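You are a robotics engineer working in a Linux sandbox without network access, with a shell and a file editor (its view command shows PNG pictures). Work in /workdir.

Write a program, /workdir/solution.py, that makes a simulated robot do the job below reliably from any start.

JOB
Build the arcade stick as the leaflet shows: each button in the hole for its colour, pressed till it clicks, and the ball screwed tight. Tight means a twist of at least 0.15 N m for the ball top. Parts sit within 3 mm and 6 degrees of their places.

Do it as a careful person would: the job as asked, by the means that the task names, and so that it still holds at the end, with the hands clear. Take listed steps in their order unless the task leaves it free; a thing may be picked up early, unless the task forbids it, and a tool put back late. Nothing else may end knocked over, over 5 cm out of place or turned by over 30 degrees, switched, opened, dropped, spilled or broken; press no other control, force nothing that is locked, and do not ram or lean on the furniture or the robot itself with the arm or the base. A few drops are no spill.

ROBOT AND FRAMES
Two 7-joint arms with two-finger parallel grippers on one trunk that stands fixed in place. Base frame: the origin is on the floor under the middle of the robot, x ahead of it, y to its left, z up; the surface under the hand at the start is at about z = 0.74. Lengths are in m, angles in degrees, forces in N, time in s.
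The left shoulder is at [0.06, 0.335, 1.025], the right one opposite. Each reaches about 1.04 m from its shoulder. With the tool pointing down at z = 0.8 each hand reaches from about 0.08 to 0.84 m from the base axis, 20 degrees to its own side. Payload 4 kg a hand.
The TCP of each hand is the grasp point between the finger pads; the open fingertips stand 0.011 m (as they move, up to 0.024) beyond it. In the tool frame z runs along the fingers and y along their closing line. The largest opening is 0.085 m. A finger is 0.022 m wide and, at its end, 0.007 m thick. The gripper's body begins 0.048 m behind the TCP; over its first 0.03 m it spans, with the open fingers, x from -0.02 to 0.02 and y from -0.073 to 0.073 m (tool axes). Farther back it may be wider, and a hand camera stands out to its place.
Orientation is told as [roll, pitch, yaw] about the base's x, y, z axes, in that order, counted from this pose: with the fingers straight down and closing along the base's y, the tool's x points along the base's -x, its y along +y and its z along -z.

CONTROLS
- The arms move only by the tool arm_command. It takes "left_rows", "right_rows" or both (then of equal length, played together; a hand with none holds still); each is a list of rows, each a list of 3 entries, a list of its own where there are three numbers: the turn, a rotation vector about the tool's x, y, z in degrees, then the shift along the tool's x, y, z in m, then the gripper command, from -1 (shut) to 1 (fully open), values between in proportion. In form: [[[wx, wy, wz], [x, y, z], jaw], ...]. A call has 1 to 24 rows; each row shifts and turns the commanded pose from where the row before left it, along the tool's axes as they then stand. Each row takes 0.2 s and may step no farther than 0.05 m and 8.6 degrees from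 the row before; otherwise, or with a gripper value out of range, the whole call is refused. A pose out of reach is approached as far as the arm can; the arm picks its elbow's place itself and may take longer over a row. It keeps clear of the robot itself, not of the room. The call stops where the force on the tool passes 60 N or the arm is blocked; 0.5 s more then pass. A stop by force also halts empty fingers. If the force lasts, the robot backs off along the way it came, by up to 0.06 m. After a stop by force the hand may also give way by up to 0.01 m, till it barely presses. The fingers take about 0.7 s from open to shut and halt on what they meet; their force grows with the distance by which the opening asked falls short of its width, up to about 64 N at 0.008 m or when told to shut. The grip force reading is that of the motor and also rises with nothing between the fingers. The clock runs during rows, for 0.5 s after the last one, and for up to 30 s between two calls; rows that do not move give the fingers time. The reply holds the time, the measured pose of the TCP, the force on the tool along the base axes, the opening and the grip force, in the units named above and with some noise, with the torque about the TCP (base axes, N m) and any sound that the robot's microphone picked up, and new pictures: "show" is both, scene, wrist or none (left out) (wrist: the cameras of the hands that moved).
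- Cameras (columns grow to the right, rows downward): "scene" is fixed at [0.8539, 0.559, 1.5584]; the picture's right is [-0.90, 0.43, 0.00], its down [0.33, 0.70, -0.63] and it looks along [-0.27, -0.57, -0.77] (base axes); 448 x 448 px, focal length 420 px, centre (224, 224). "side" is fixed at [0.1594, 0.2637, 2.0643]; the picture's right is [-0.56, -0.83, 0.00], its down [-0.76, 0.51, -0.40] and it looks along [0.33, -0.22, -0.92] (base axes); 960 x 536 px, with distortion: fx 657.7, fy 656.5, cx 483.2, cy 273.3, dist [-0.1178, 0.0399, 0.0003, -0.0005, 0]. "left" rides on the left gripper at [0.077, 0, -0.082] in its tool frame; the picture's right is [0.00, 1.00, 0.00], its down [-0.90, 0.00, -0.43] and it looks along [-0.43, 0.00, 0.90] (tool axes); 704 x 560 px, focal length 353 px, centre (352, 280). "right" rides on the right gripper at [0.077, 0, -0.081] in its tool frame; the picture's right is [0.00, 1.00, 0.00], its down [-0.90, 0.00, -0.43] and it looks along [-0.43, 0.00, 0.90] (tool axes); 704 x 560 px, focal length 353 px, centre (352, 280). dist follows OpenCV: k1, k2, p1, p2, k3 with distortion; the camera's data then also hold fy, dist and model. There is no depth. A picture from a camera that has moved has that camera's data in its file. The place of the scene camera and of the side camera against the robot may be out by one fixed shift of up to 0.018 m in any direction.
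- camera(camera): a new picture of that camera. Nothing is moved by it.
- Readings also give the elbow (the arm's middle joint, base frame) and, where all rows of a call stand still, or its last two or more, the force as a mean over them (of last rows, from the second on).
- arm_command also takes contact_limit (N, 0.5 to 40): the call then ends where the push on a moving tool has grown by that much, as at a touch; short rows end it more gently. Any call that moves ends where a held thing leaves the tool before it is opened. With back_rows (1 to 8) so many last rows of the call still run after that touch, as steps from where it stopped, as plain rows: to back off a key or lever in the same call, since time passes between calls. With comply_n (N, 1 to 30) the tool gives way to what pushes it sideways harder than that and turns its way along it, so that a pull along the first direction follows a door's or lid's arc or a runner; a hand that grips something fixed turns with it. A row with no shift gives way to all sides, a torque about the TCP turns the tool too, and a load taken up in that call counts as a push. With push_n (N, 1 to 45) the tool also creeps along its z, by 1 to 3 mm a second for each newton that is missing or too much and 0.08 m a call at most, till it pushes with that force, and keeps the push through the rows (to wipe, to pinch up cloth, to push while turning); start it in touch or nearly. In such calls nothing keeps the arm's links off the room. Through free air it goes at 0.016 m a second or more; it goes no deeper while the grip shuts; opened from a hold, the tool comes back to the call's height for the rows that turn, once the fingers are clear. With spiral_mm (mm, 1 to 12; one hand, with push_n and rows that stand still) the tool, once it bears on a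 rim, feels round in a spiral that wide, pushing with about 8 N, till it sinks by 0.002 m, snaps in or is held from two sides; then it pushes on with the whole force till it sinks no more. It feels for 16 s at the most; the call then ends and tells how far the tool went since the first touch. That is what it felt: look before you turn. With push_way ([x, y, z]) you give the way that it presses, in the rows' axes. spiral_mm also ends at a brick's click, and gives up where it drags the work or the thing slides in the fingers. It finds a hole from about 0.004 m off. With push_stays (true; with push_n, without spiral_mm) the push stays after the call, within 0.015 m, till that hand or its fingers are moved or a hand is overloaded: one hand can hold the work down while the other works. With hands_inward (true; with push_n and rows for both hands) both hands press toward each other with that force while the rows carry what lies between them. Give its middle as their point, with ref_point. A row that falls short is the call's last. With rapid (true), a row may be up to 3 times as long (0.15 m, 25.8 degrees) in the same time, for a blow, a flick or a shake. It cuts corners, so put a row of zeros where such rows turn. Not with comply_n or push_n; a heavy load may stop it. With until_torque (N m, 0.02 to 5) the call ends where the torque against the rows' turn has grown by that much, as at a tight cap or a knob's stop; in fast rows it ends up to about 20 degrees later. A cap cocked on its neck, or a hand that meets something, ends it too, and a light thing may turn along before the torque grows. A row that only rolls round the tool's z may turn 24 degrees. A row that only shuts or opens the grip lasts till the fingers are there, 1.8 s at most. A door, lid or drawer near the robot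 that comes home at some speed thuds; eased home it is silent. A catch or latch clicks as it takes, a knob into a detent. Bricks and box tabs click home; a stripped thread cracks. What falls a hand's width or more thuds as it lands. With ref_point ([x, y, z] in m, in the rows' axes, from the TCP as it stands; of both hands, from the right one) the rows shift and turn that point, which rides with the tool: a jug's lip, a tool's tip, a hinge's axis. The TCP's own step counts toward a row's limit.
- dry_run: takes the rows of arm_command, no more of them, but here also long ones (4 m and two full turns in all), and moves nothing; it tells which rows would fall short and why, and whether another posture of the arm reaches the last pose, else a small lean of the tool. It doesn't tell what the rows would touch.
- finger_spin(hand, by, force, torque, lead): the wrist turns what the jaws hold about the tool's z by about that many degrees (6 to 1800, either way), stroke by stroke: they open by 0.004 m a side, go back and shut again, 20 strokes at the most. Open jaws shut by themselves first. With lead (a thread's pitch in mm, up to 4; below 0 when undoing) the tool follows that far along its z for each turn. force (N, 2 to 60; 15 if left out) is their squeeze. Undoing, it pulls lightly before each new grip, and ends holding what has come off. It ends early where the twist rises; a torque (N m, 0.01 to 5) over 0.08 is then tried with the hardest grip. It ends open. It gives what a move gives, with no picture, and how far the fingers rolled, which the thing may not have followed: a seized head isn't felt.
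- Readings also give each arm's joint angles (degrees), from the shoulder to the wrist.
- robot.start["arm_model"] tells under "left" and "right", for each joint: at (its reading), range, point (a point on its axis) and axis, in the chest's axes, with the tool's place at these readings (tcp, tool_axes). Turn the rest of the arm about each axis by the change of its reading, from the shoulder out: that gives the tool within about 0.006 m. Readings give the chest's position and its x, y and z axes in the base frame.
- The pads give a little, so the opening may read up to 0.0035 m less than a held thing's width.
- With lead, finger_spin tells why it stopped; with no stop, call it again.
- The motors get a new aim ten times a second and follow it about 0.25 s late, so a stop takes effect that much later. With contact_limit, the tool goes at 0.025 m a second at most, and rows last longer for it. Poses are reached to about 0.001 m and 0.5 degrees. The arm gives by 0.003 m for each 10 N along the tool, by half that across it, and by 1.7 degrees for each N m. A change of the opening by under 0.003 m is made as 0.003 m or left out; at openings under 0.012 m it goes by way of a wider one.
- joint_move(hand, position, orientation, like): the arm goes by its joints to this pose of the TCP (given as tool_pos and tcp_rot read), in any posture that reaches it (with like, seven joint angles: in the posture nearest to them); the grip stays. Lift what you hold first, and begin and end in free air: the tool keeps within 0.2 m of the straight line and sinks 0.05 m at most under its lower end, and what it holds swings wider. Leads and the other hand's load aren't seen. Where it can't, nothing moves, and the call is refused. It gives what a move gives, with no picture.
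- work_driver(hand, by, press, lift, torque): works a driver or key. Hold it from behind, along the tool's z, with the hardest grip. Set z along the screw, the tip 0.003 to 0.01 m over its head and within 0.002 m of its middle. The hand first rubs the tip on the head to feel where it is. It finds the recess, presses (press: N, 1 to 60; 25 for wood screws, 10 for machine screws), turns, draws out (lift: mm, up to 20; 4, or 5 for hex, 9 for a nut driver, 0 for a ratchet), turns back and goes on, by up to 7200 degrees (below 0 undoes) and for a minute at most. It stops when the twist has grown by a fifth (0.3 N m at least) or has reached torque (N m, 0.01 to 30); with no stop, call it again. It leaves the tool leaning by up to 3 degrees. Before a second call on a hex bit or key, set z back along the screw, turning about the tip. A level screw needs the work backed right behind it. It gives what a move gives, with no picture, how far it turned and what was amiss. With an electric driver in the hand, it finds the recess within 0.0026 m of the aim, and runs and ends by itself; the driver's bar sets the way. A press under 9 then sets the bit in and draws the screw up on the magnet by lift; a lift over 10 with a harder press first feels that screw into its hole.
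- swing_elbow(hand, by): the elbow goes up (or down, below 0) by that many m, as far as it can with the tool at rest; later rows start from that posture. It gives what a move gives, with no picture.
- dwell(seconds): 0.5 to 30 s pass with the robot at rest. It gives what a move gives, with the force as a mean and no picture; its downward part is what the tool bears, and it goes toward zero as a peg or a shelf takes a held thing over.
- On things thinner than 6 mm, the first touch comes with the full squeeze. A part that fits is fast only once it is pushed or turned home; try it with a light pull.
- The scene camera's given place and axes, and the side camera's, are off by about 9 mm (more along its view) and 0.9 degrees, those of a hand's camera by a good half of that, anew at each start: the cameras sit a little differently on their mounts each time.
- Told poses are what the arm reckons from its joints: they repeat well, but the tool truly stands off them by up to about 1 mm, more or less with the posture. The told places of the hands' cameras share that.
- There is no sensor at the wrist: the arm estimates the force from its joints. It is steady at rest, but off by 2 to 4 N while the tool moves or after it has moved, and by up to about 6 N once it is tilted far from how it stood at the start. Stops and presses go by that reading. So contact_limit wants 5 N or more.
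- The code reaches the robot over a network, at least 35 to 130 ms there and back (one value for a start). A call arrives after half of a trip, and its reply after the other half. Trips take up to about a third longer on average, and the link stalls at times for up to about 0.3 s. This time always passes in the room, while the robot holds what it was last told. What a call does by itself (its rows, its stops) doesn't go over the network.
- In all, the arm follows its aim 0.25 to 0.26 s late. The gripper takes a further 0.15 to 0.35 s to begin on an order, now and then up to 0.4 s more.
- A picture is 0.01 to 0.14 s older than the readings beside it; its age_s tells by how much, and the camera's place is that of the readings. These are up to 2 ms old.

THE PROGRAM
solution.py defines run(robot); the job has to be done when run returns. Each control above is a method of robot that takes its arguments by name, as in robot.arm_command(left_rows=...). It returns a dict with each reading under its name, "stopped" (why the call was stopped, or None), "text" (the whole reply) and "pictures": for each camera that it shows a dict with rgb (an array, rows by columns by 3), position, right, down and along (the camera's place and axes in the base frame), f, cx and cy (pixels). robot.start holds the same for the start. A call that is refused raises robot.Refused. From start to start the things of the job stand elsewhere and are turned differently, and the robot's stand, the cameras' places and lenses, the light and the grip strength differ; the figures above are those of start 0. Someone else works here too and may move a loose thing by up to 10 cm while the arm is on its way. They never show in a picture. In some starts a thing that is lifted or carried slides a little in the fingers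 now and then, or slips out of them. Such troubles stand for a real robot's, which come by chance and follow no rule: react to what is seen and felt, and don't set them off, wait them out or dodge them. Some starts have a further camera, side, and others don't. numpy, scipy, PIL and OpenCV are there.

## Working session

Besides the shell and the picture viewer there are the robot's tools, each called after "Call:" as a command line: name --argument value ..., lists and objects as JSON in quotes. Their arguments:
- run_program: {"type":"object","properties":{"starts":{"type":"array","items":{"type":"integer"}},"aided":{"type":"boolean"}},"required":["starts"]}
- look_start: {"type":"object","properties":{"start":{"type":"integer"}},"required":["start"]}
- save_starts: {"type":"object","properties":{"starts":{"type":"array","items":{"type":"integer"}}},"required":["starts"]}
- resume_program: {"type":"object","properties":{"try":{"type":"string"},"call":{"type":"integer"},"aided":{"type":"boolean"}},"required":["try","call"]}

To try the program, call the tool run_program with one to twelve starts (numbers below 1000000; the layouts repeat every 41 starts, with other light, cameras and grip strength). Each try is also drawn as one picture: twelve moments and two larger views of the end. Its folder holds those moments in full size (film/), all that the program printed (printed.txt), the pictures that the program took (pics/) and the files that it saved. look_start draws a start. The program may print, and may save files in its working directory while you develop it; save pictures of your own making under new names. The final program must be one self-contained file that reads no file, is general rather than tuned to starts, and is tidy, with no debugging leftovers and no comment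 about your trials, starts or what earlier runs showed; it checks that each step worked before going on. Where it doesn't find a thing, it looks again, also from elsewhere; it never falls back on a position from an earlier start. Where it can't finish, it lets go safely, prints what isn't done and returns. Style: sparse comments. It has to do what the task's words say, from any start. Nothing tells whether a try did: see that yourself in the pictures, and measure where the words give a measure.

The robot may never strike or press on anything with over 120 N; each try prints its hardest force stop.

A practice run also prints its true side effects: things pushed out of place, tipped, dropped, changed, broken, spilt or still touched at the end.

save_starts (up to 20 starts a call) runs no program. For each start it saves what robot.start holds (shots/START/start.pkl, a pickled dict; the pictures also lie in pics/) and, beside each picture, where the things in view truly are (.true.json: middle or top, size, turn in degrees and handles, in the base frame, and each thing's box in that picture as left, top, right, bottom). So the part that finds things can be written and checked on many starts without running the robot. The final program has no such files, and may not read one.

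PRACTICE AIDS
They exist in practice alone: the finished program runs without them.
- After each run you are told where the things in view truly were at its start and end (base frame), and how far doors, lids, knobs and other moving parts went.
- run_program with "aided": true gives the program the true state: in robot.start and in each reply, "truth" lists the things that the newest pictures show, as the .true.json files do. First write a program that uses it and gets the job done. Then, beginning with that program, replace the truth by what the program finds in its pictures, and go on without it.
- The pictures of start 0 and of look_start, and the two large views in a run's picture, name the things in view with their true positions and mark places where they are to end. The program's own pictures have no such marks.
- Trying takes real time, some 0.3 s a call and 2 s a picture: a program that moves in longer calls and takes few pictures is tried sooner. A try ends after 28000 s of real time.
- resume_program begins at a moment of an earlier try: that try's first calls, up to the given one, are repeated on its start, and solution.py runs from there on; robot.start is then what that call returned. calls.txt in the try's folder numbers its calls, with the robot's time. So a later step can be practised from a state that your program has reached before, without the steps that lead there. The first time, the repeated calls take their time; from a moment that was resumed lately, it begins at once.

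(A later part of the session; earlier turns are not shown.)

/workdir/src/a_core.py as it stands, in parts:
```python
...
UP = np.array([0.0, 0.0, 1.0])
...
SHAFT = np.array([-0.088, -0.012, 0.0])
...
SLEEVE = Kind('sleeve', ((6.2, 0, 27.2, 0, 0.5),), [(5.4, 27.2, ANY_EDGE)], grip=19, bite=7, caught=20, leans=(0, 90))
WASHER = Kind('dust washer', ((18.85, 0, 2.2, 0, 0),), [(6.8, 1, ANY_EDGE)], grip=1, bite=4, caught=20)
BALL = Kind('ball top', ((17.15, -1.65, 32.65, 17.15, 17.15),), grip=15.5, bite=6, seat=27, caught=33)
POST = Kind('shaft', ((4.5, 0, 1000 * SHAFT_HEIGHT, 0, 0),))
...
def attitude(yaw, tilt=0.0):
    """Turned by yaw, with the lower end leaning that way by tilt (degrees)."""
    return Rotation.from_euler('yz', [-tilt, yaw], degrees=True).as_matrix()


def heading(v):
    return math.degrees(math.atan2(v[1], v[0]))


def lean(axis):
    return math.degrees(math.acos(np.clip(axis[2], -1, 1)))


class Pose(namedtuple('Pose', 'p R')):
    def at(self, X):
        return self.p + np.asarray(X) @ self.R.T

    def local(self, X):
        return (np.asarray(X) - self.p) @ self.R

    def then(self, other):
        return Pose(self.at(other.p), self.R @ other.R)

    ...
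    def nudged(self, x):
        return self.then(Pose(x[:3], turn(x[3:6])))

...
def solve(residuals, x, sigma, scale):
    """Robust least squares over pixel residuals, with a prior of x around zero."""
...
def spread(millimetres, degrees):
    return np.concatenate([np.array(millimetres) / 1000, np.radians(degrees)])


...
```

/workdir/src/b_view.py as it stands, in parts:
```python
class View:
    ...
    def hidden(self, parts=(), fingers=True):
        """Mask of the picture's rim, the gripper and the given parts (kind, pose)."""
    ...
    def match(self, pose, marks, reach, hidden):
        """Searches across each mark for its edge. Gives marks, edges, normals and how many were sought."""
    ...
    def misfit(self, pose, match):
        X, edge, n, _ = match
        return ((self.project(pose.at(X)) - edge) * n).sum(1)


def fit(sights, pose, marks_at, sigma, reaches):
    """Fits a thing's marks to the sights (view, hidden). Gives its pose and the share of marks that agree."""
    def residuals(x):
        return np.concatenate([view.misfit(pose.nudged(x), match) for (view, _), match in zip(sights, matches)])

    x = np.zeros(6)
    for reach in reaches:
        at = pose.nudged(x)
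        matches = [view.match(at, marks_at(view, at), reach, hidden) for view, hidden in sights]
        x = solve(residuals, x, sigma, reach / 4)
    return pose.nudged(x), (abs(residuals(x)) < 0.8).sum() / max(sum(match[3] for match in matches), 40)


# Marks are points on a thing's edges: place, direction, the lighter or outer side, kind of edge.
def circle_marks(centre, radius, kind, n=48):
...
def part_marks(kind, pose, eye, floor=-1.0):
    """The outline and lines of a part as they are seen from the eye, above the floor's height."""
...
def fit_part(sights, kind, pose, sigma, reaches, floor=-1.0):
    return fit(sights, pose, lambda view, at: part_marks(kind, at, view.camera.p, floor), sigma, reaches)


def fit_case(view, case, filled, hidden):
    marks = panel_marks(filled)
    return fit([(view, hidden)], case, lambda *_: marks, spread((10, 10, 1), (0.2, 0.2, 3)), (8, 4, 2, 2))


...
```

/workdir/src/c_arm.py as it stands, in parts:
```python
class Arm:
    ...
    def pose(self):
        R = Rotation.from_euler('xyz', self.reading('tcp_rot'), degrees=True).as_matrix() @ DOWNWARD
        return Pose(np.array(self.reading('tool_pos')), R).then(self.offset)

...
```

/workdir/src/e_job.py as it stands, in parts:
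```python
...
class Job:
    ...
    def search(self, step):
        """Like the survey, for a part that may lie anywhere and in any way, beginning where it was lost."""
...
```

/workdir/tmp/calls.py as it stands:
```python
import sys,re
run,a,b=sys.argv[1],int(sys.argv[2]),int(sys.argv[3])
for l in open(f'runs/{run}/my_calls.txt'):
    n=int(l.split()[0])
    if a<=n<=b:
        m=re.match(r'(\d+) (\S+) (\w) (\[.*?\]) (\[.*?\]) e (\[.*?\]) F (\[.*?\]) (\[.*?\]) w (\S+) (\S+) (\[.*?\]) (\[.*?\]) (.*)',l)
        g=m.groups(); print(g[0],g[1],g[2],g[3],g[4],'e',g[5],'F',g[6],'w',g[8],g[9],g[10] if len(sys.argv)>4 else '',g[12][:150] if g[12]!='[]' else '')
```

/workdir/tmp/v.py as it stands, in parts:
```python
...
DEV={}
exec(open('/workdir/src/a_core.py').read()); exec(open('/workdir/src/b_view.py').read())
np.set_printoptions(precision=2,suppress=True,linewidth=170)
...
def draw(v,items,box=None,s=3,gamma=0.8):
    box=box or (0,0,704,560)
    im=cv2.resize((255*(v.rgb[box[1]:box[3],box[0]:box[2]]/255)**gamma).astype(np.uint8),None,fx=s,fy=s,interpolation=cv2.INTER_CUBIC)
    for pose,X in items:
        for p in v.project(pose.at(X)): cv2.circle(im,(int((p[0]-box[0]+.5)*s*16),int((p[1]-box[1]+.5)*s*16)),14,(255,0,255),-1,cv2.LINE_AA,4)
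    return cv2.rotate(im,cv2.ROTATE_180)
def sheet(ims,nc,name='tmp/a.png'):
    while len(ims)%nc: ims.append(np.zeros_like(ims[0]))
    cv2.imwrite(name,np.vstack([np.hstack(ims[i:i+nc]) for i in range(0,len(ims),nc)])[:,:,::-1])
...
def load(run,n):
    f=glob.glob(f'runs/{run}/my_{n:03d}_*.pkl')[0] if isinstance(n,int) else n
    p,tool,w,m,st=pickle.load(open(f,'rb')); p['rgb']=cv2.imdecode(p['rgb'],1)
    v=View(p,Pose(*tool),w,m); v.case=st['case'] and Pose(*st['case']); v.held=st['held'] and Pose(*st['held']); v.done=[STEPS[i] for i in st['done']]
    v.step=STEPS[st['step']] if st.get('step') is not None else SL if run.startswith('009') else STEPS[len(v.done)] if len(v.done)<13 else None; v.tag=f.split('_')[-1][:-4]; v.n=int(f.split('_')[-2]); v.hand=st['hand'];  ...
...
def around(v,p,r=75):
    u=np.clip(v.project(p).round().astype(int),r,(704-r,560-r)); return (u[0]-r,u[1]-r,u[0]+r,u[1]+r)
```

```bash
cd /workdir; echo "== 10"; awk '/STEP black dust/{f=1} f' runs/021_start10/my_log.txt | head -32 | cut -c1-200; echo "== 18"; awk '/STEP red ball/{f=1} f' runs/021_start18/my_log.txt | grep -v '^ look\|track' | head -50 | cut -c1-170
```

```text
== 10
STEP black dust washer t 543.70 call 464 look 87
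 look 87 survey
  seen dus/bla(0.702,0.342)1.94 bal/red(0.700,0.273)1.91
  plan 0.20 tilt 0 yaw 20.61 w 37.70 -8.77
 look 88 pre
  near [ 0.61  0.12 -0.55] 1.91
 look 89 pre
  near [ 0.21 -0.05 -0.02] 1.89
  both [ 0.66  0.08 -0.41] [0.7023 0.3420 0.7566] 0.92
  grip 37.20 24.40 [2.5, -2.1, -0.2]
 look 90 low
  held [ 0.01 -0.63 -0.03] [-0.01  0.52] 1.70 1.70
  track [ 0.04  0.07 -0.04] 1.00
 look 91 low
  held [ 0.01 -0.08 -0.35] [-0.01  0.05] 1.65 1.65
  track [ 0.27  0.06 -0.13] 1.00
  lowered False 25.96 [ 0.00 -0.60 -1.50]
  lowered False 22.06 [-0.50 -0.70  0.20]
 look 92 in
TROUBLE it is not between the fingers
STEP black dust washer t 582.20 call 493 look 93
 look 93 search
  found 
 look 94 search
  found 
 look 95 search
  found 
 look 96 search
  found 
 look 97 search
  found 
 look 98 search
== 18
STEP red ball top t 590.30 call 490 look 94
  seen bal/red(0.622,0.264)1.80
  plan 1.16 tilt 8 yaw 12.80 w 34.30 -3.22
  near [-0.8410  0.4864  0.7586] 1.81
  near [-0.3641  0.0968  1.1911] 1.72
  both [-1.73  0.29  2.52] [0.6198 0.2644 0.7620] 0.87
  grip 33.70 54.70 [-2.5, 0.0, 0.9]
  held [ 0.09 -0.05 -0.34] [ 0.00 -0.00] 1.20 1.20
  held [ 0.05 -0.12 -0.23] [-0.00 -0.00] 1.41 1.41
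  lowered False 38.19 [-1.50  0.40  2.70]
  lowered False 38.21 [-1.70  0.00  1.40]
  held [-0.02  0.08 -0.60] [-0.00 -0.00] 1.64 1.64
  in lowest 29.00 foot 33.19 [-1.90  0.80  0.10]
  held [ 0.0786 -0.2090  0.7721] [0.00 0.00] 1.41 1.41
  lowered False 37.68 [-1.70  0.00  1.00]
  lowered False 37.08 [-1.70  1.00  0.60]
  held [ 0.02 -0.21  0.00] [-0.00 -0.00] 1.61 1.61
  in lowest 29.00 foot 33.75 [-1.30  1.30  0.30]
  held [ 0.24  0.18 -3.78] [ 0.00 -7.16] 0.80 1.56
  lowered False 38.08 [1.00 0.80 2.10]
  lowered False 38.09 [-1.60  0.30  1.70]
  held [-0.03  0.11 -0.14] [0.00 0.00] 1.47 1.47
  in lowest 29.00 foot 33.80 [-0.60  1.70 -0.20]
TROUBLE it did not go in
STEP red ball top t 675.00 call 547 look 104
  seen bal/red(0.622,0.264)1.79
  plan 1.16 tilt 8 yaw 12.82 w 34.30 -3.20
  near [-0.8436  0.7901  0.7370] 1.77
  near [-0.82 -0.74  1.70] 1.69
  both [-1.51  0.27  2.29] [0.6203 0.2645 0.7618] 0.80
  grip 34.00 55.60 [-0.9, -2.3, 1.2]
  held [0.08 0.03 0.45] [ 0.00 -0.00] 1.46 1.46
  held [ 0.01 -0.03 -0.65] [-0.00  0.00] 1.44 1.44
  lowered False 37.58 [-0.70  1.40  0.40]
  lowered False 37.68 [-1.70  0.70  2.30]
  held [-0.04 -0.27  0.41] [-0.00 -0.00] 1.66 1.66
  in lowest 29.00 foot 33.64 [-1.20  1.10  1.00]
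  held [0.03 0.09 0.02] [-0.00  0.00] 1.36 1.36
  lowered True 33.17 [-3.80  3.30  4.10]
  held [-0.08  0.14 -0.23] [-0.00 -0.00] 1.69 1.69
  in lowest 29.00 foot 32.94 [-3.90  3.20  4.30]
  strokes 15 8
  stroke True 105.40 [-0.11, 0.07, -0.04] [1.30 1.30 2.50] 55.90 [0.53 0.49 0.00] []
  stroke True 105.20 [0.43, 0.14, -0.15] [ 2.60 -1.00  2.40] 55.70 [0.50 0.43 0.00] []
  stroke True 105.10 [0.09, 0.0, -0.04] [2.00 0.10 2.10] 55.40 [0.03 0.21 0.00] []
  stroke True 105.20 [0.09, 0.18, -0.16] [ 1.20 -0.50  3.20] 55.80 [ 0.23 -0.24  0.00] []
  stroke True 104.80 [0.33, 0.14, -0.15] [ 2.00 -1.20  1.20] 55.50 [0.03 0.01 0.00] []
  stroke True 105.00 [-0.09, 0.21, -0.01] [1.90 1.60 3.40] 55.30 [-0.12  0.01  0.00] []
  stroke True 105.10 [-0.14, 0.06, 0.04] [0.30 1.70 5.40] 55.60 [0.01 0.05 0.00] []
  stroke True 105.20 [0.29, -0.14, 0.02] [ 0.30 -0.40  2.50] 55.80 [-0.17  0.18  0.00] []
```

```bash
cd /workdir; echo "== 15"; awk '/STEP orange/{exit} {print}' runs/021_start15/my_log.txt | grep -v '^ look\|track' | cut -c1-230
```

```text
== 15
case [ 0.6226 -0.0084  0.7986] -168.52 0.96
calib [ 0.6155 -0.0049  0.7950] -168.75 0.99 [-0.46 -6.32 -1.27] [0.09 0.72 0.66] [-0.51 -1.25 -0.02] 1.00
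STEP white small button in hole 9 t 19.20 call 17 look 6
  seen bal/red(0.587,0.249)1.97 sle/bla(0.675,0.349)1.89 dus/bla(0.668,0.289)1.66 sma/ora(0.614,0.300)1.51 sma/whi(0.596,0.361)1.26
  plan 2.60 tilt 20 yaw 22.77 w 26.80 -9.60
  near [0.00 0.31 0.62] 1.36
  near [ 0.22 -0.22 -0.02] 1.71
  both [0.20 0.17 0.60] [0.5964 0.3611 0.7641] 0.84
  grip 26.90 33.20 [0.2, 1.8, 2.9]
TROUBLE the left arm was stopped: stopped in row 9 (left hand): the held thing left the tool; the commanded pose is now the measured one
STEP white small button in hole 9 t 39.40 call 32 look 9
  found (0.642,-0.098,0.807)130:1.07 (0.662,-0.097,0.804)129:0.96 (0.617,0.035,0.804)180:1.10 (0.750,-0.058,0.809)83:1.10 (0.727,0.107,0.801)39:1.02 (0.730,-0.040,0.802)178:1.02
  examined [(array([0.73, 0.1 , 0.81]), 84, 148)] 1.51
  seen dus/bla(0.668,0.289)1.71 bal/red(0.587,0.250)1.59 sma/ora(0.614,0.300)1.46 sma/whi(0.749,0.101)0.97
  plan 10.64 tilt -52 yaw 147.55 w 26.79 (array([0.42, 0.15, 0.77]), 0, 32)
  near [-0.61 -0.31  2.84] 1.65
  near [0.08 0.05 0.08] 1.62
  both [-0.59 -0.27  3.12] [0.7266 0.1019 0.8110] 0.87
  grip 26.90 34.20 [-0.4, 4.1, 0.8]
  found (0.731,0.094,0.802)36:1.07 (0.545,-0.110,0.800)34:1.00 (0.585,0.048,0.804)170:1.04 (0.549,0.057,0.798)63:0.92 (0.443,0.160,0.761)3:1.32 (0.650,0.388,0.754)133:1.14
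  examined [(array([0.44, 0.16, 0.76]), 0, 47)] 1.31
  seen bal/red(0.586,0.250)1.68 sma/whi(0.442,0.160)1.16
  plan 2.60 tilt 20 yaw -4.60 w 26.80 -9.60
  near [-0.04  0.21  0.09] 1.41
  near [-0.01  0.04 -0.35] 1.56
  both [ 0.25  0.22 -0.53] [0.4425 0.1602 0.7597] 0.88
  grip 26.90 32.40 [0.6, 0.5, 0.0]
  held [-0.00  0.76  0.12] [-0.06  0.42] 1.57 1.57
  held [-0.01 -0.38  0.20] [-0.05  0.08] 1.57 1.57
  lowered True -9.76 [-0.40  0.90 -0.20]
  held [ 0.03 -0.00 -0.14] [0.01 0.19] 1.51 1.51
  in lowest -10.52 foot -9.99 [-0.40  0.90 -0.30]
  placed [-0.0421  0.0445  1.0966] 0.69 1.58 []
  press 20 [[-1, 0, 5, 1.7], [-4, 2, 10, 1.6], [-5, 2, 15, 1.5], [-6, 2, 20, 1.3], [-6, 4, 24, 0.5]] [' snap']
```

```bash
cd /workdir; for d in runs/014_* runs/016_* runs/021_*; do echo -n "${d:5} BALL: "; awk '/STEP red ball|STEP ball/{f=1} f' $d/my_log.txt | grep 'both\|lowered\|  in ' | sed 's/.*lowered \(True\|False\) \([-0-9.]*\).*/\1 \2/; s/.*foot \([-0-9.]*\).*/in \1;/; s/  both.*\[\(.*\) \(.*\) \(0\.[0-9]*\)\] .*/z\3/' | tr '\n' ' ' | cut -c1-150; echo; done; for d in runs/014_* runs/016_* runs/021_*; do echo -n "${d:5} WASHER: "; awk '/STEP red ball|STEP ball/{f=0} /STEP black dust|STEP dust/{f=1} f' $d/my_log.txt | grep 'lowered\|  in ' | sed 's/.*lowered \(True\|False\) \([-0-9.]*\).*/\1 \2/; s/.*foot \([-0-9.]*\).*/in \1;/' | tr '\n' ' '| cut -c1-150; echo; done; for s in 18 10 13 15; do stat -c '%y' runs/021_start$s/my_001_*.pkl runs/021_start$s/my_log.txt | cut -c12-19 | tr '\n' ' '; echo; done
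cat > tmp/t13.py <<'E'
exec(open('tmp/v.py').read())
ims=[]
for n in (86,90,91,92):
    v=load('021_start10',n); ims.append(draw(v,[],around(v,v.case.at(SHAFT)+UP*0.03,80),3,0.55))
sheet(ims,4)
E
python tmp/t13.py
```

```text
014_start1 BALL: in 29.78; 

014_start2 BALL: in 36.35; 

014_start4 BALL: in 29.11; 

014_start5 BALL: in 34.00; 

014_start6 BALL: in 28.52; 

014_start8 BALL: in 30.25; 

016_start10 BALL: 
016_start13 BALL: 
016_start14 BALL: z0.7599 True 29.64 in 30.12; 

016_start15 BALL: 
016_start16 BALL: z0.7600 True 30.81 in 30.74; 

016_start17 BALL: z0.7603 False 32.20 in 32.33; 

016_start18 BALL: 
016_start19 BALL: z0.7595 False 30.99 in 30.35; 

016_start20 BALL: z0.7594 True 31.00 in 30.20; 

016_start9 BALL: z0.7606 True 30.22 in 30.60; 

021_start10 BALL: 
021_start13 BALL: z0.7613 False 37.14 False 37.04 in 30.77; 

021_start15 BALL: z0.7611 False 37.75 False 37.55 in 32.45; 

021_start18 BALL: z0.7620 False 38.19 False 38.21 in 33.19; False 37.68 False 37.08 in 33.75; False 38.08 False 38.09 in 33.80; z0.7618 False 37.58 False 37.68 in 33.64

014_start1 WASHER: in 5.33; 

014_start2 WASHER: in 4.97; 

014_start4 WASHER: in 5.07; 

014_start5 WASHER: in 4.22; 

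014_start6 WASHER: in 3.60; 

014_start8 WASHER: in 4.59; 

016_start10 WASHER: False 25.56 in 4.12; 

016_start13 WASHER: 
016_start14 WASHER: False 26.00 in 2.82; 

016_start15 WASHER: 
016_start16 WASHER: True 2.30 in 2.88; 

016_start17 WASHER: False 26.93 in 22.85; False 22.76 in 22.59; False 22.99 in 22.43; False 23.13 in 22.49; False 27.38 in 4.36; 

016_start18 WASHER: 
016_start19 WASHER: False 26.06 in 3.01; 

016_start20 WASHER: False 25.90 in 2.99; 

016_start9 WASHER: True 3.31 in 3.71; 

021_start10 WASHER: False 25.96 False 22.06 

021_start13 WASHER: False 26.25 False 25.97 in 11.86; 

021_start15 WASHER: False 25.58 False 25.29 in 4.61; 

021_start18 WASHER: True 3.32 in 4.43; 

18:45:56 19:50:54 
18:45:49 19:37:21 
18:45:56 19:43:57 
18:45:52 19:55:57 
```

View /workdir/tmp/a.png

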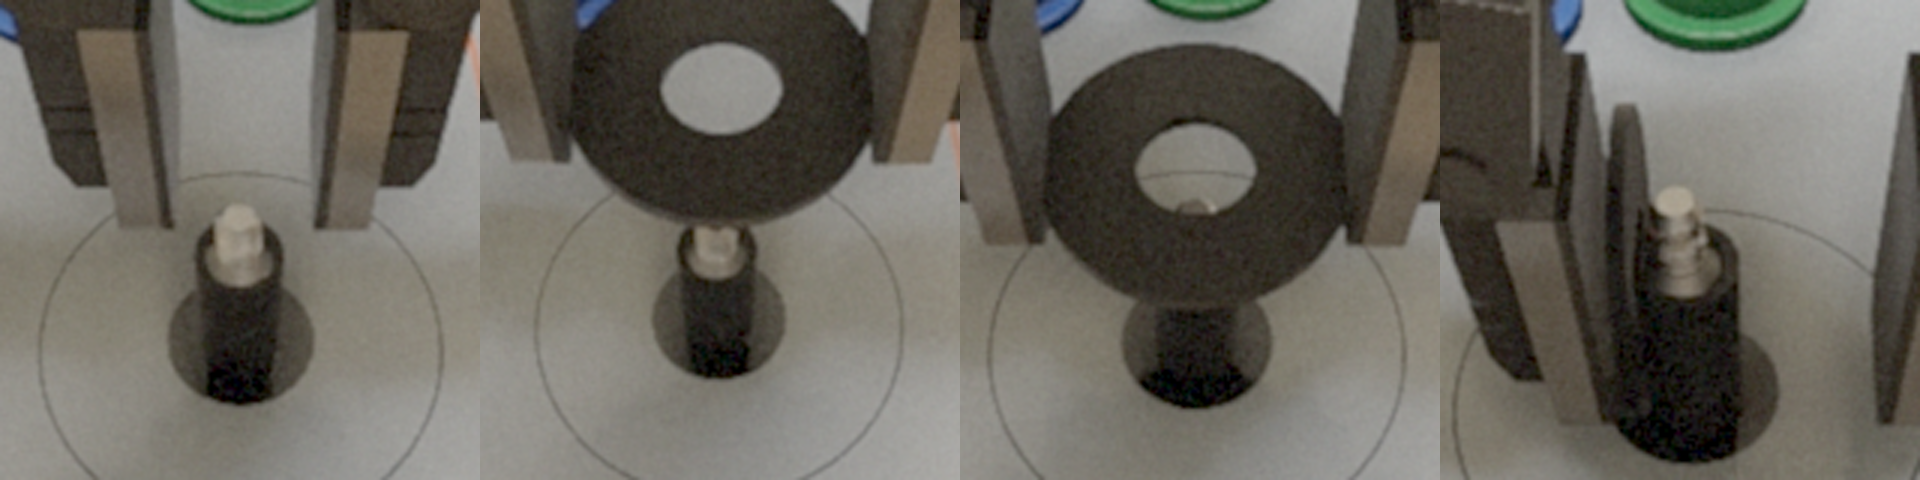

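```bash
cd /workdir; grep -n '^BALL\|^SLEEVE\|^WASHER' tmp/src_016/a_core.py src/a_core.py; for s in 9 14 16 17 19 20; do awk '/STEP red ball/{f=1} f' runs/016_start$s/my_log.txt | grep 'plan\|near\|both\|held\|grip' | cut -c1-70| tr '\n' ' '; echo; done; for s in 13 15; do awk '/STEP red ball/{f=1} f' runs/021_start$s/my_log.txt | grep 'plan\|near\|both\|held\|grip' | cut -c1-70| tr '\n' ' '; echo; done; python tmp/calls.py 021_start10 484 493 | cut -c1-420
```

```text
tmp/src_016/a_core.py:52:SLEEVE = Kind('sleeve', ((6.2, 0, 27.2, 0, 0.5),), [(5.4, 27.2, ANY_EDGE)], 19, 7)
tmp/src_016/a_core.py:53:WASHER = Kind('dust washer', ((18.85, 0, 2.2, 0, 0),), [(6.8, 1, ANY_EDGE)], 1, 4)
tmp/src_016/a_core.py:54:BALL = Kind('ball top', ((17.15, -1.65, 32.65, 17.15, 17.15),), [], 15.5, 6)
src/a_core.py:66:SLEEVE = Kind('sleeve', ((6.2, 0, 27.2, 0, 0.5),), [(5.4, 27.2, ANY_EDGE)], grip=19, bite=7, caught=20, leans=(0, 90))
src/a_core.py:67:WASHER = Kind('dust washer', ((18.85, 0, 2.2, 0, 0),), [(6.8, 1, ANY_EDGE)], grip=1, bite=4, caught=20)
src/a_core.py:68:BALL = Kind('ball top', ((17.15, -1.65, 32.65, 17.15, 17.15),), grip=15.5, bite=6, seat=27, caught=33)
  plan 0.00 0 13.97 0.81   near [ 0.63  0.90 -0.00] 1.76   near [ 0.37 -0.40  0.01] 1.65   both [-0.6365 -0.1295  1.0755] [0.6671 0.2713 0.7606] 0.78   grip 34.40 62.10 [1.8, 1.0, 1.1]   held [ 0.09 -0.16 -0.90] [-0.00  0.00] 0.83   held [ 0.07 -0.34 -0.36] [-0.00  0.00] 0.83   held [-0.06  0.20  0.48] [-0.00 -0.00] 0.45 
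  plan 0.00 0 14.27 3.63   near [0.46 0.20 0.00] 1.81   near [-1.16  0.71  0.00] 1.67   both [-0.13 -0.05  0.42] [0.6860 0.2730 0.7599] 0.71   grip 33.70 47.70 [1.3, 1.1, 1.6]   held [-0.04 -0.18  0.26] [ 0.00 -0.00] 0.47   held [-0.09 -0.07 -0.27] [ 0.00 -0.00] 0.57   held [-0.09 -0.22  0.49] [ 0.00 -0.00] 0.74 
  plan 0.00 0 11.37 -6.41   near [ 0.45 -0.33 -0.00] 1.77   near [-0.65  0.66  0.00] 1.77   both [-0.29 -0.08  0.50] [0.5813 0.2561 0.7600] 0.84   grip 34.80 44.10 [-0.8, 1.0, 1.5]   held [0.05 0.16 0.61] [0.00 0.00] 0.88   held [0.02 0.11 0.08] [0.00 0.00] 0.70   held [-0.07 -0.17 -0.06] [ 0.00 -0.00] 0.56 
  plan 0.00 0 21.68 -8.17   near [ 0.81 -0.24 -0.00] 1.81   near [-1.10 -0.35  0.00] 1.58   both [-0.5149 -0.0796  0.8299] [0.6797 0.3525 0.7603] 0.83   grip 34.80 50.50 [1.0, -1.3, -0.7]   held [-0.0188 -0.0546  0.7464] [-0.00 -0.00] 0.72   held [ 0.05  0.02 -0.10] [-0.00  0.00] 0.76   held [-0.01 -0.18  0.12] [0.00 0.00] 0.80 
  plan 0.00 0 6.40 -18.33   near [-0.34  0.18 -0.00] 1.63   near [-0.78  0.76  0.00] 1.69   both [0.18 0.03 0.00] [0.6863 0.1842 0.7595] 0.66   grip 33.60 50.50 [-0.1, 0.0, -0.1]   held [0.12 0.38 0.41] [ 0.00 -0.00] 0.81   held [0.08 0.06 0.36] [0.00 0.00] 0.68   held [-0.06 -0.13 -0.65] [-0.00 -0.00] 0.54 
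  plan 0.00 0 20.34 -0.48   near [-0.78 -0.49 -0.00] 1.64   near [ 1.01 -0.07  0.00] 1.61   both [ 0.27  0.10 -0.08] [0.5840 0.3376 0.7594] 0.86   grip 33.60 49.30 [0.2, 1.8, 2.4]   held [0.0809 0.1129 0.7478] [0.00 0.00] 0.74   held [0.02 0.21 0.19] [-0.00 -0.00] 0.61   held [-0.10 -0.32 -0.80] [0.00 0.00] 0.67 
  plan 1.64 tilt 12 yaw 15.33 w 34.30 -3.91   near [-1.41  0.38 -0.17] 1.59   near [-0.92 -0.91  1.64] 1.67   both [-2.63 -0.41  1.84] [0.6785 0.2838 0.7613] 0.76   grip 33.80 43.90 [-0.2, 0.2, 0.1]   held [ 2.59 -0.34 -1.74] [ 0.00 14.32] 1.05 1.51   held [ 0.02 -0.20 -0.02] [ 0.00 -0.00] 1.53 1.53   held [-0.03  0.03  0.56] [ 0.00 -0.00] 1.38 1.38 
  plan 0.68 tilt 4 yaw 10.73 w 34.30 -5.91   near [-0.35  0.67 -0.17] 1.69   near [-0.52 -0.32  1.66] 1.70   both [-1.25  0.46  2.01] [0.5853 0.2495 0.7611] 0.77   grip 34.70 56.30 [-1.4, 1.6, -1.0]   held [0.05 0.24 0.09] [-0.00 -0.00] 1.12 1.12   held [0.03 0.10 0.60] [-0.00  0.00] 1.41 1.41   held [-0.03  0.16 -0.28] [ 0.00 -0.00] 1.54 1.54 
484 568.6 l [0.5497, 0.0668, 0.8581] [0.0, -0.6, -8.5] e [ 0.59  0.2  -0.52] F [1.6, -0.6, -0.8] w 0.0372 24.7  
486 569.8 l [0.5495, 0.0666, 0.8559] [0.0, -0.6, -8.5] e [ 0.16 -0.25  0.03] F [-0.2, 0.4, -0.4] w 0.0372 23.9  
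487 570.6 l [0.5497, 0.0665, 0.8533] [0.0, -0.6, -8.5] e [ 0.35 -0.35 -0.57] F [-0.4, -0.6, -0.3] w 0.0372 24.0  
488 571.5 l [0.5495, 0.0666, 0.8516] [0.0, -0.6, -8.5] e [ 0.15 -0.15 -0.47] F [-0.4, 0.2, -0.5] w 0.0372 24.1  
489 573.6 l [0.5503, 0.066, 0.8407] [0.0, -0.6, -8.5] e [ 0.97 -0.77 22.13] F [0.0, -0.6, -1.5] w 0.0372 22.3  ["stopped in row 7 (left hand): the force on the tool changed by as much as was asked; the commanded pose now lies on the row's line, as far along as 
490 575.3 l [0.5507, 0.0662, 0.8368] [0.0, -0.6, -8.5] e [ 1.36 -0.61 18.2 ] F [-0.5, -0.7, 0.2] w 0.0367 22.0  ["stopped in row 5 (left hand): the force on the tool changed by as much as was asked; the commanded pose now lies on the row's line, as far along as 
491 581.1 l [0.5424, 0.0594, 0.8313] [0.0, -0.5, -8.6] e [-6.95 -7.4  -5.5 ] F [0.8, 0.4, -1.2] w 0.0312 0.0  ['the left tool went since the first touch: [-0.0079, -0.0068, -0.0055]', 'stopped in row 2 (left hand): the held thing left the tool; the commanded p
492 582.2 l [0.5426, 0.0595, 0.8313] [0.0, -0.5, -8.6] e [0.2 0.1 0. ] F [0.7, 0.4, -1.1] w 0.0312 0.1  
```

```bash
cd /workdir; cat > tmp/t14.py <<'E'
exec(open('tmp/v.py').read())
import re
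ims=[]
for d in sorted(glob.glob('runs/016_*')+glob.glob('runs/021_*')):
    run=d[5:]; L=open(d+'/my_log.txt').read()
    if 'STEP black dust' not in L: continue
    n0=int(re.search(r'STEP black dust.* look (\d+)',L).group(1)); res=re.search(r'lowered (\w+)',L[L.index('STEP black dust'):]).group(1)
    out=[]
    vs=[load(run,n) for n in range(n0-1,n0+7) if glob.glob(f'{d}/my_{n:03d}_*')]
    low=[v for v in vs if v.tag in('high','low')]
    for v in (vs[0],low[0]):
        hid=v.hidden([(WASHER,v.tool.then(v.held))] if v.held else [])
        case,_=fit_case(v,v.case,[s.hole for s in v.done],v.hidden([(POST,Pose(v.case.at(SHAFT),np.eye(3)))]+([(WASHER,v.tool.then(v.held))] if v.held else [])))
        Y=attitude(heading(-low[0].tool.R[:,0]))
        seat=Pose(case.at(SHAFT)+UP*SLEEVE.foot,Y)
        p,s=fit_part([(v,hid)],SLEEVE,seat,spread((1,1,0.1),(1,1,0.01)),(4,3,2,1.5),case.p[2]+0.0005)
        top=seat.local(p.at(UP*SLEEVE.top))*1000; bot=seat.local(p.at(-UP*SLEEVE.foot))*1000
        out.append('top %s bot %s %.2f'%(top[:2],bot[:2],s))
    ims.append(draw(v,[(p,part_marks(SLEEVE,p,v.camera.p,case.p[2]+0.0005)[0])],around(v,p.p,36),5,0.5))
    print(run,res,*out)
sheet(ims[:12],4)
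E
python tmp/t14.py
```

```text
016_start10 False top [ 0.41 -0.23] bot [ 0.42 -0.09] 0.67 top [ 0.47 -0.18] bot [ 0.36 -0.15] 0.86
016_start14 False top [ 0.38 -0.31] bot [0.43 0.31] 0.56 top [ 0.37 -0.47] bot [ 0.42 -0.54] 0.63
016_start16 True top [ 0.14 -0.24] bot [ 0.17 -0.46] 0.50 top [ 0.21 -0.02] bot [0.24 0.38] 0.70
016_start17 False top [-0.38 -0.36] bot [-0.21 -0.35] 0.60 top [-0.28 -0.25] bot [-0.27 -0.2 ] 0.65
016_start19 False top [-0.25  0.07] bot [-0.19  0.14] 0.64 top [-0.01  0.11] bot [-0.    0.05] 0.70
016_start20 False top [0.23 0.08] bot [0.36 0.02] 0.52 top [0.11 0.14] bot [0.12 0.27] 0.73
016_start9 True top [ 0.38 -0.2 ] bot [0.31 0.14] 0.57 top [ 0.47 -0.26] bot [ 0.46 -0.15] 0.59
021_start10 False top [-0.01  0.01] bot [ 0.11 -0.05] 0.64 top [-0.01  0.12] bot [-0.03  0.12] 0.80
021_start13 False top [-0.57 -0.11] bot [-0.4 -0.2] 0.61 top [-0.46 -0.14] bot [-0.3  -0.16] 0.61
021_start15 False top [ 0.38 -0.33] bot [ 0.33 -0.5 ] 0.67 top [ 0.51 -0.34] bot [ 0.56 -0.49] 0.54
021_start18 True top [-0.06 -0.27] bot [ 0.05 -0.25] 0.68 top [ 0.04 -0.2 ] bot [ 0.12 -0.15] 0.65
```

View /workdir/tmp/a.png

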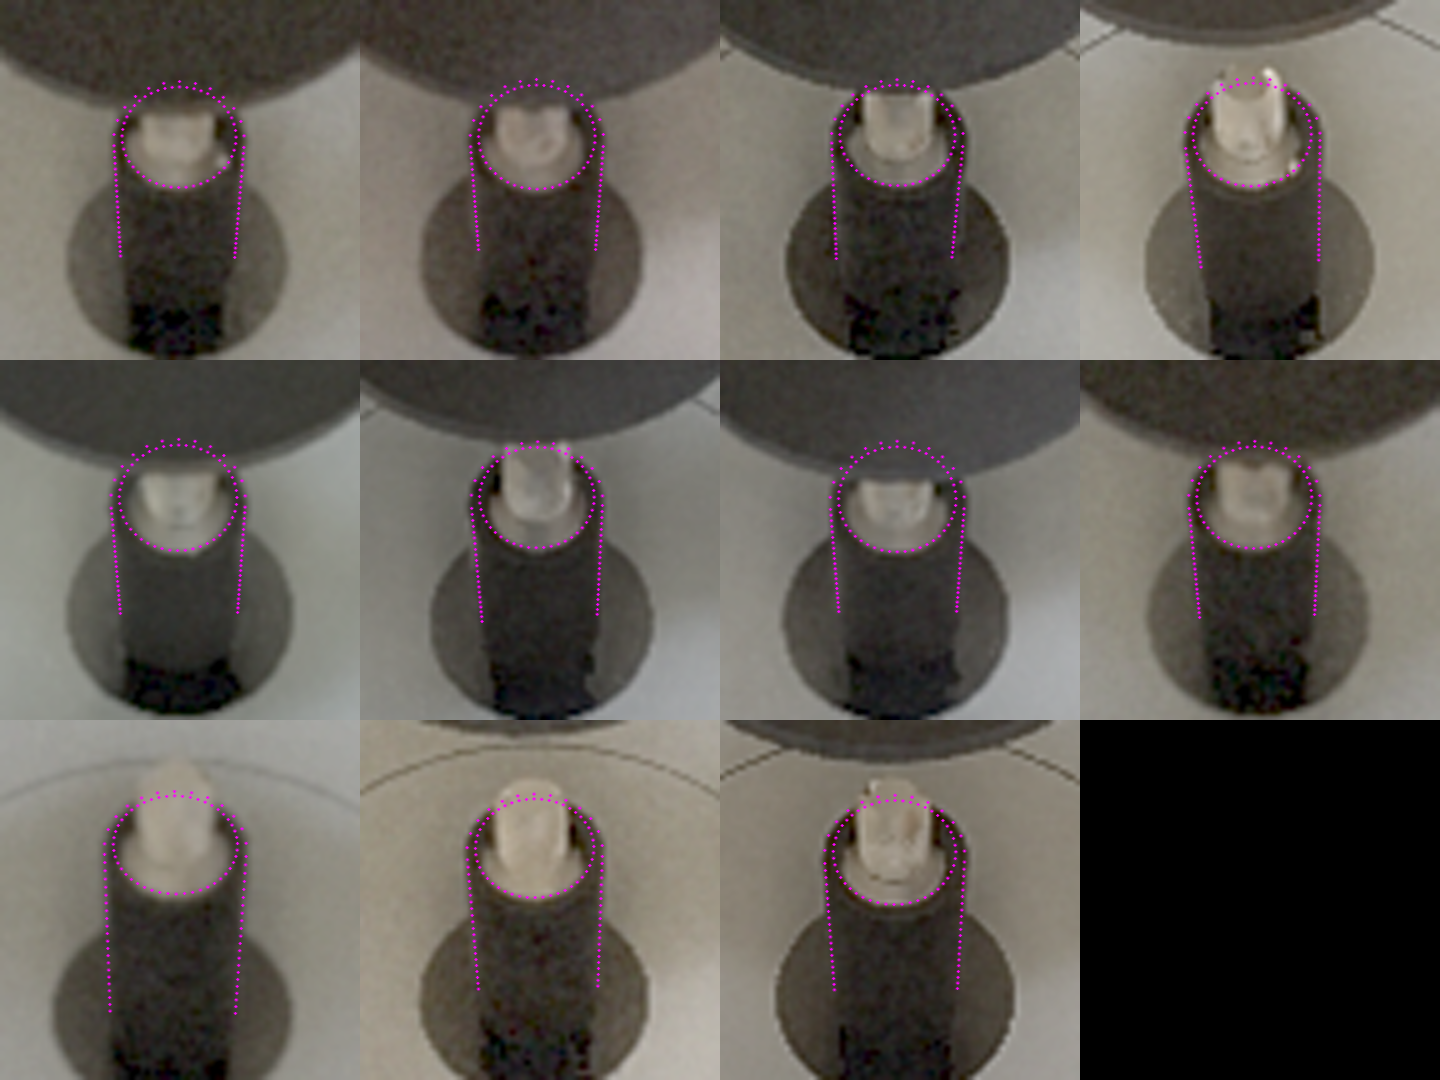

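```bash
cd /workdir; python - <<'E'
s=open('src/b_view.py').read()
a=s.index('def fit(sights'); b=s.index('# Marks are points')
s=s[:a]+'''def fit(sights, pose, marks_at, sigma, reaches, swell=1e-6):
    """Fits a thing's marks to the sights (view, hidden); swell is how unsure its seen size is.
    Gives its pose and the share of marks that agree."""
    def placed(x):
        p, R = pose.nudged(x)
        return Pose(p, R * (1 + x[6]))

    def residuals(x):
        return np.concatenate([view.misfit(placed(x), match) for (view, _), match in zip(sights, matches)])

    x = np.zeros(7)
    for reach in reaches:
        matches = [view.match(placed(x), marks_at(view, pose.nudged(x)), reach, hidden) for view, hidden in sights]
        x = solve(residuals, x, np.append(sigma, swell), reach / 4)
    DEV['swell'] = x[6]  #DEV
    return pose.nudged(x), (abs(residuals(x)) < 0.8).sum() / max(sum(match[3] for match in matches), 40)


'''+s[b:]
s=s.replace('''    return fit(sights, pose, lambda view, at: part_marks(kind, at, view.camera.p, floor), sigma, reaches)''','''    return fit(sights, pose, lambda view, at: part_marks(kind, at, view.camera.p, floor), sigma, reaches,
               0.02 if kind is BALL else 1e-6)''')
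open('src/b_view.py','w').write(s)
E
cat > tmp/t15.py <<'E'
exec(open('tmp/v.py').read())
import re
def sc(kind,sights,P,sw,sz=3):
    for _ in range(2):
        P,s=fit(sights,P,lambda view,at:part_marks(kind,at,view.camera.p),spread((3,3,sz),(0.01,)*3),(4,3,2,1.5),sw)
    return P,s
for kind in (BALL,WASHER,SLEEVE):
  for d in sorted(glob.glob('runs/016_*')+glob.glob('runs/021_*')):
    run=d[5:]; L=open(d+'/my_log.txt').read()
    m=re.search(r'STEP \w+ %s.* look (\d+)'%kind.name,L)
    if not m: continue
    n0=int(m.group(1)); p=np.array(re.search(r'both \[[^\]]*\] \[([^\]]*)\]',L[m.end():]).group(1).split(),float)
    vs=[load(run,n) for n in range(n0,n0+6)]; pre=[v for v in vs if v.tag=='pre'][:2]
    S=[(v,v.hidden()) for v in pre]; P=Pose(p,np.eye(3))
    out=[]
    for sw in (1e-6,0.05):
        q,s=sc(kind,S,P,sw); out.append('z %.1f x %.1f sw %.3f sh %.2f'%(q.p[2]*1000,(q.p[0]-p[0])*1000,DEV['swell'],s))
    print(kind.name[:4],run,'tilt %2.0f'%lean(-pre[0].tool.R[:,2]),' | '.join(out))
E
python tmp/t15.py
```

```text
ball 016_start14 tilt  0 z 760.0 x -0.0 sw 0.000 sh 0.69 | z 756.0 x 1.9 sw 0.032 sh 0.76
ball 016_start16 tilt  0 z 760.1 x -0.1 sw 0.000 sh 0.83 | z 757.9 x 1.1 sw 0.017 sh 0.89
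ball 016_start17 tilt  0 z 760.4 x -0.0 sw -0.000 sh 0.83 | z 761.2 x -0.4 sw -0.007 sh 0.81
ball 016_start19 tilt  0 z 759.7 x -0.0 sw 0.000 sh 0.67 | z 756.6 x 1.7 sw -0.003 sh 0.91
ball 016_start20 tilt  0 z 759.4 x 0.0 sw 0.000 sh 0.86 | z 758.2 x 0.5 sw 0.009 sh 0.85
ball 016_start9 tilt  0 z 760.7 x 0.0 sw -0.000 sh 0.77 | z 762.3 x -0.7 sw -0.012 sh 0.82
ball 021_start13 tilt 12 z 761.3 x 0.0 sw -0.000 sh 0.75 | z 761.7 x -0.2 sw -0.004 sh 0.72
ball 021_start15 tilt  4 z 761.3 x -0.0 sw -0.000 sh 0.80 | z 761.8 x -0.4 sw -0.007 sh 0.78
ball 021_start18 tilt  8 z 762.0 x -0.0 sw 0.000 sh 0.88 | z 761.8 x 0.1 sw 0.004 sh 0.91
dust 016_start10 tilt  0 z 756.5 x -0.0 sw -0.000 sh 0.90 | z 757.5 x -0.5 sw -0.009 sh 0.90
dust 016_start14 tilt  0 z 756.6 x -0.1 sw 0.000 sh 0.87 | z 756.6 x -0.1 sw 0.000 sh 0.87
dust 016_start16 tilt  0 z 757.6 x 0.1 sw -0.000 sh 0.93 | z 758.5 x -0.4 sw -0.010 sh 0.94
dust 016_start17 tilt  0 z 757.1 x 0.0 sw -0.000 sh 0.89 | z 757.4 x -0.1 sw -0.004 sh 0.89
dust 016_start19 tilt  0 z 757.0 x -0.0 sw -0.000 sh 0.89 | z 757.5 x -0.2 sw -0.004 sh 0.87
dust 016_start20 tilt  0 z 756.4 x 0.1 sw 0.000 sh 0.94 | z 755.9 x 0.3 sw 0.006 sh 0.93
dust 016_start9 tilt  0 z 757.2 x -0.0 sw -0.000 sh 0.94 | z 758.6 x -0.6 sw -0.012 sh 0.93
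dust 021_start10 tilt  0 z 756.6 x 0.0 sw -0.000 sh 0.93 | z 757.3 x -0.3 sw -0.007 sh 0.93
dust 021_start13 tilt 12 z 757.0 x 0.0 sw -0.000 sh 0.76 | z 757.6 x -0.3 sw -0.010 sh 0.78
dust 021_start15 tilt  4 z 757.0 x -0.0 sw -0.000 sh 0.84 | z 757.5 x -0.3 sw -0.006 sh 0.87
dust 021_start18 tilt  4 z 757.4 x 0.0 sw -0.000 sh 0.87 | z 757.6 x -0.1 sw -0.002 sh 0.87
slee 016_start10 tilt  0 z 764.6 x -0.1 sw -0.000 sh 0.67 | z 765.1 x -0.2 sw -0.013 sh 0.68
slee 016_start13 tilt  8 z 764.0 x -0.0 sw -0.000 sh 0.71 | z 764.3 x -0.2 sw -0.005 sh 0.72
slee 016_start14 tilt  0 z 764.7 x -0.1 sw 0.000 sh 0.68 | z 764.5 x -0.0 sw 0.004 sh 0.68
slee 016_start16 tilt  0 z 764.9 x -0.1 sw 0.000 sh 0.71 | z 764.0 x 0.4 sw 0.016 sh 0.75
slee 016_start17 tilt  4 z 764.3 x -0.1 sw 0.000 sh 0.78 | z 763.9 x 0.1 sw 0.012 sh 0.73
slee 016_start19 tilt  0 z 764.2 x -0.1 sw 0.000 sh 0.70 | z 763.8 x 0.0 sw 0.008 sh 0.69
slee 016_start20 tilt  0 z 763.1 x -0.0 sw 0.000 sh 0.72 | z 761.8 x 0.5 sw 0.024 sh 0.76
slee 016_start9 tilt  0 z 764.9 x -0.2 sw 0.000 sh 0.70 | z 764.0 x 0.2 sw 0.016 sh 0.69
slee 021_start10 tilt  0 z 763.7 x 0.0 sw 0.000 sh 0.71 | z 763.2 x 0.3 sw 0.011 sh 0.70
slee 021_start13 tilt  8 z 763.4 x -0.1 sw -0.000 sh 0.74 | z 763.5 x -0.1 sw -0.003 sh 0.74
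slee 021_start15 tilt  4 z 763.9 x -0.0 sw 0.000 sh 0.71 | z 763.1 x 0.4 sw 0.015 sh 0.72
slee 021_start18 tilt  4 z 764.9 x -0.1 sw 0.000 sh 0.76 | z 764.4 x 0.2 sw 0.011 sh 0.72
```

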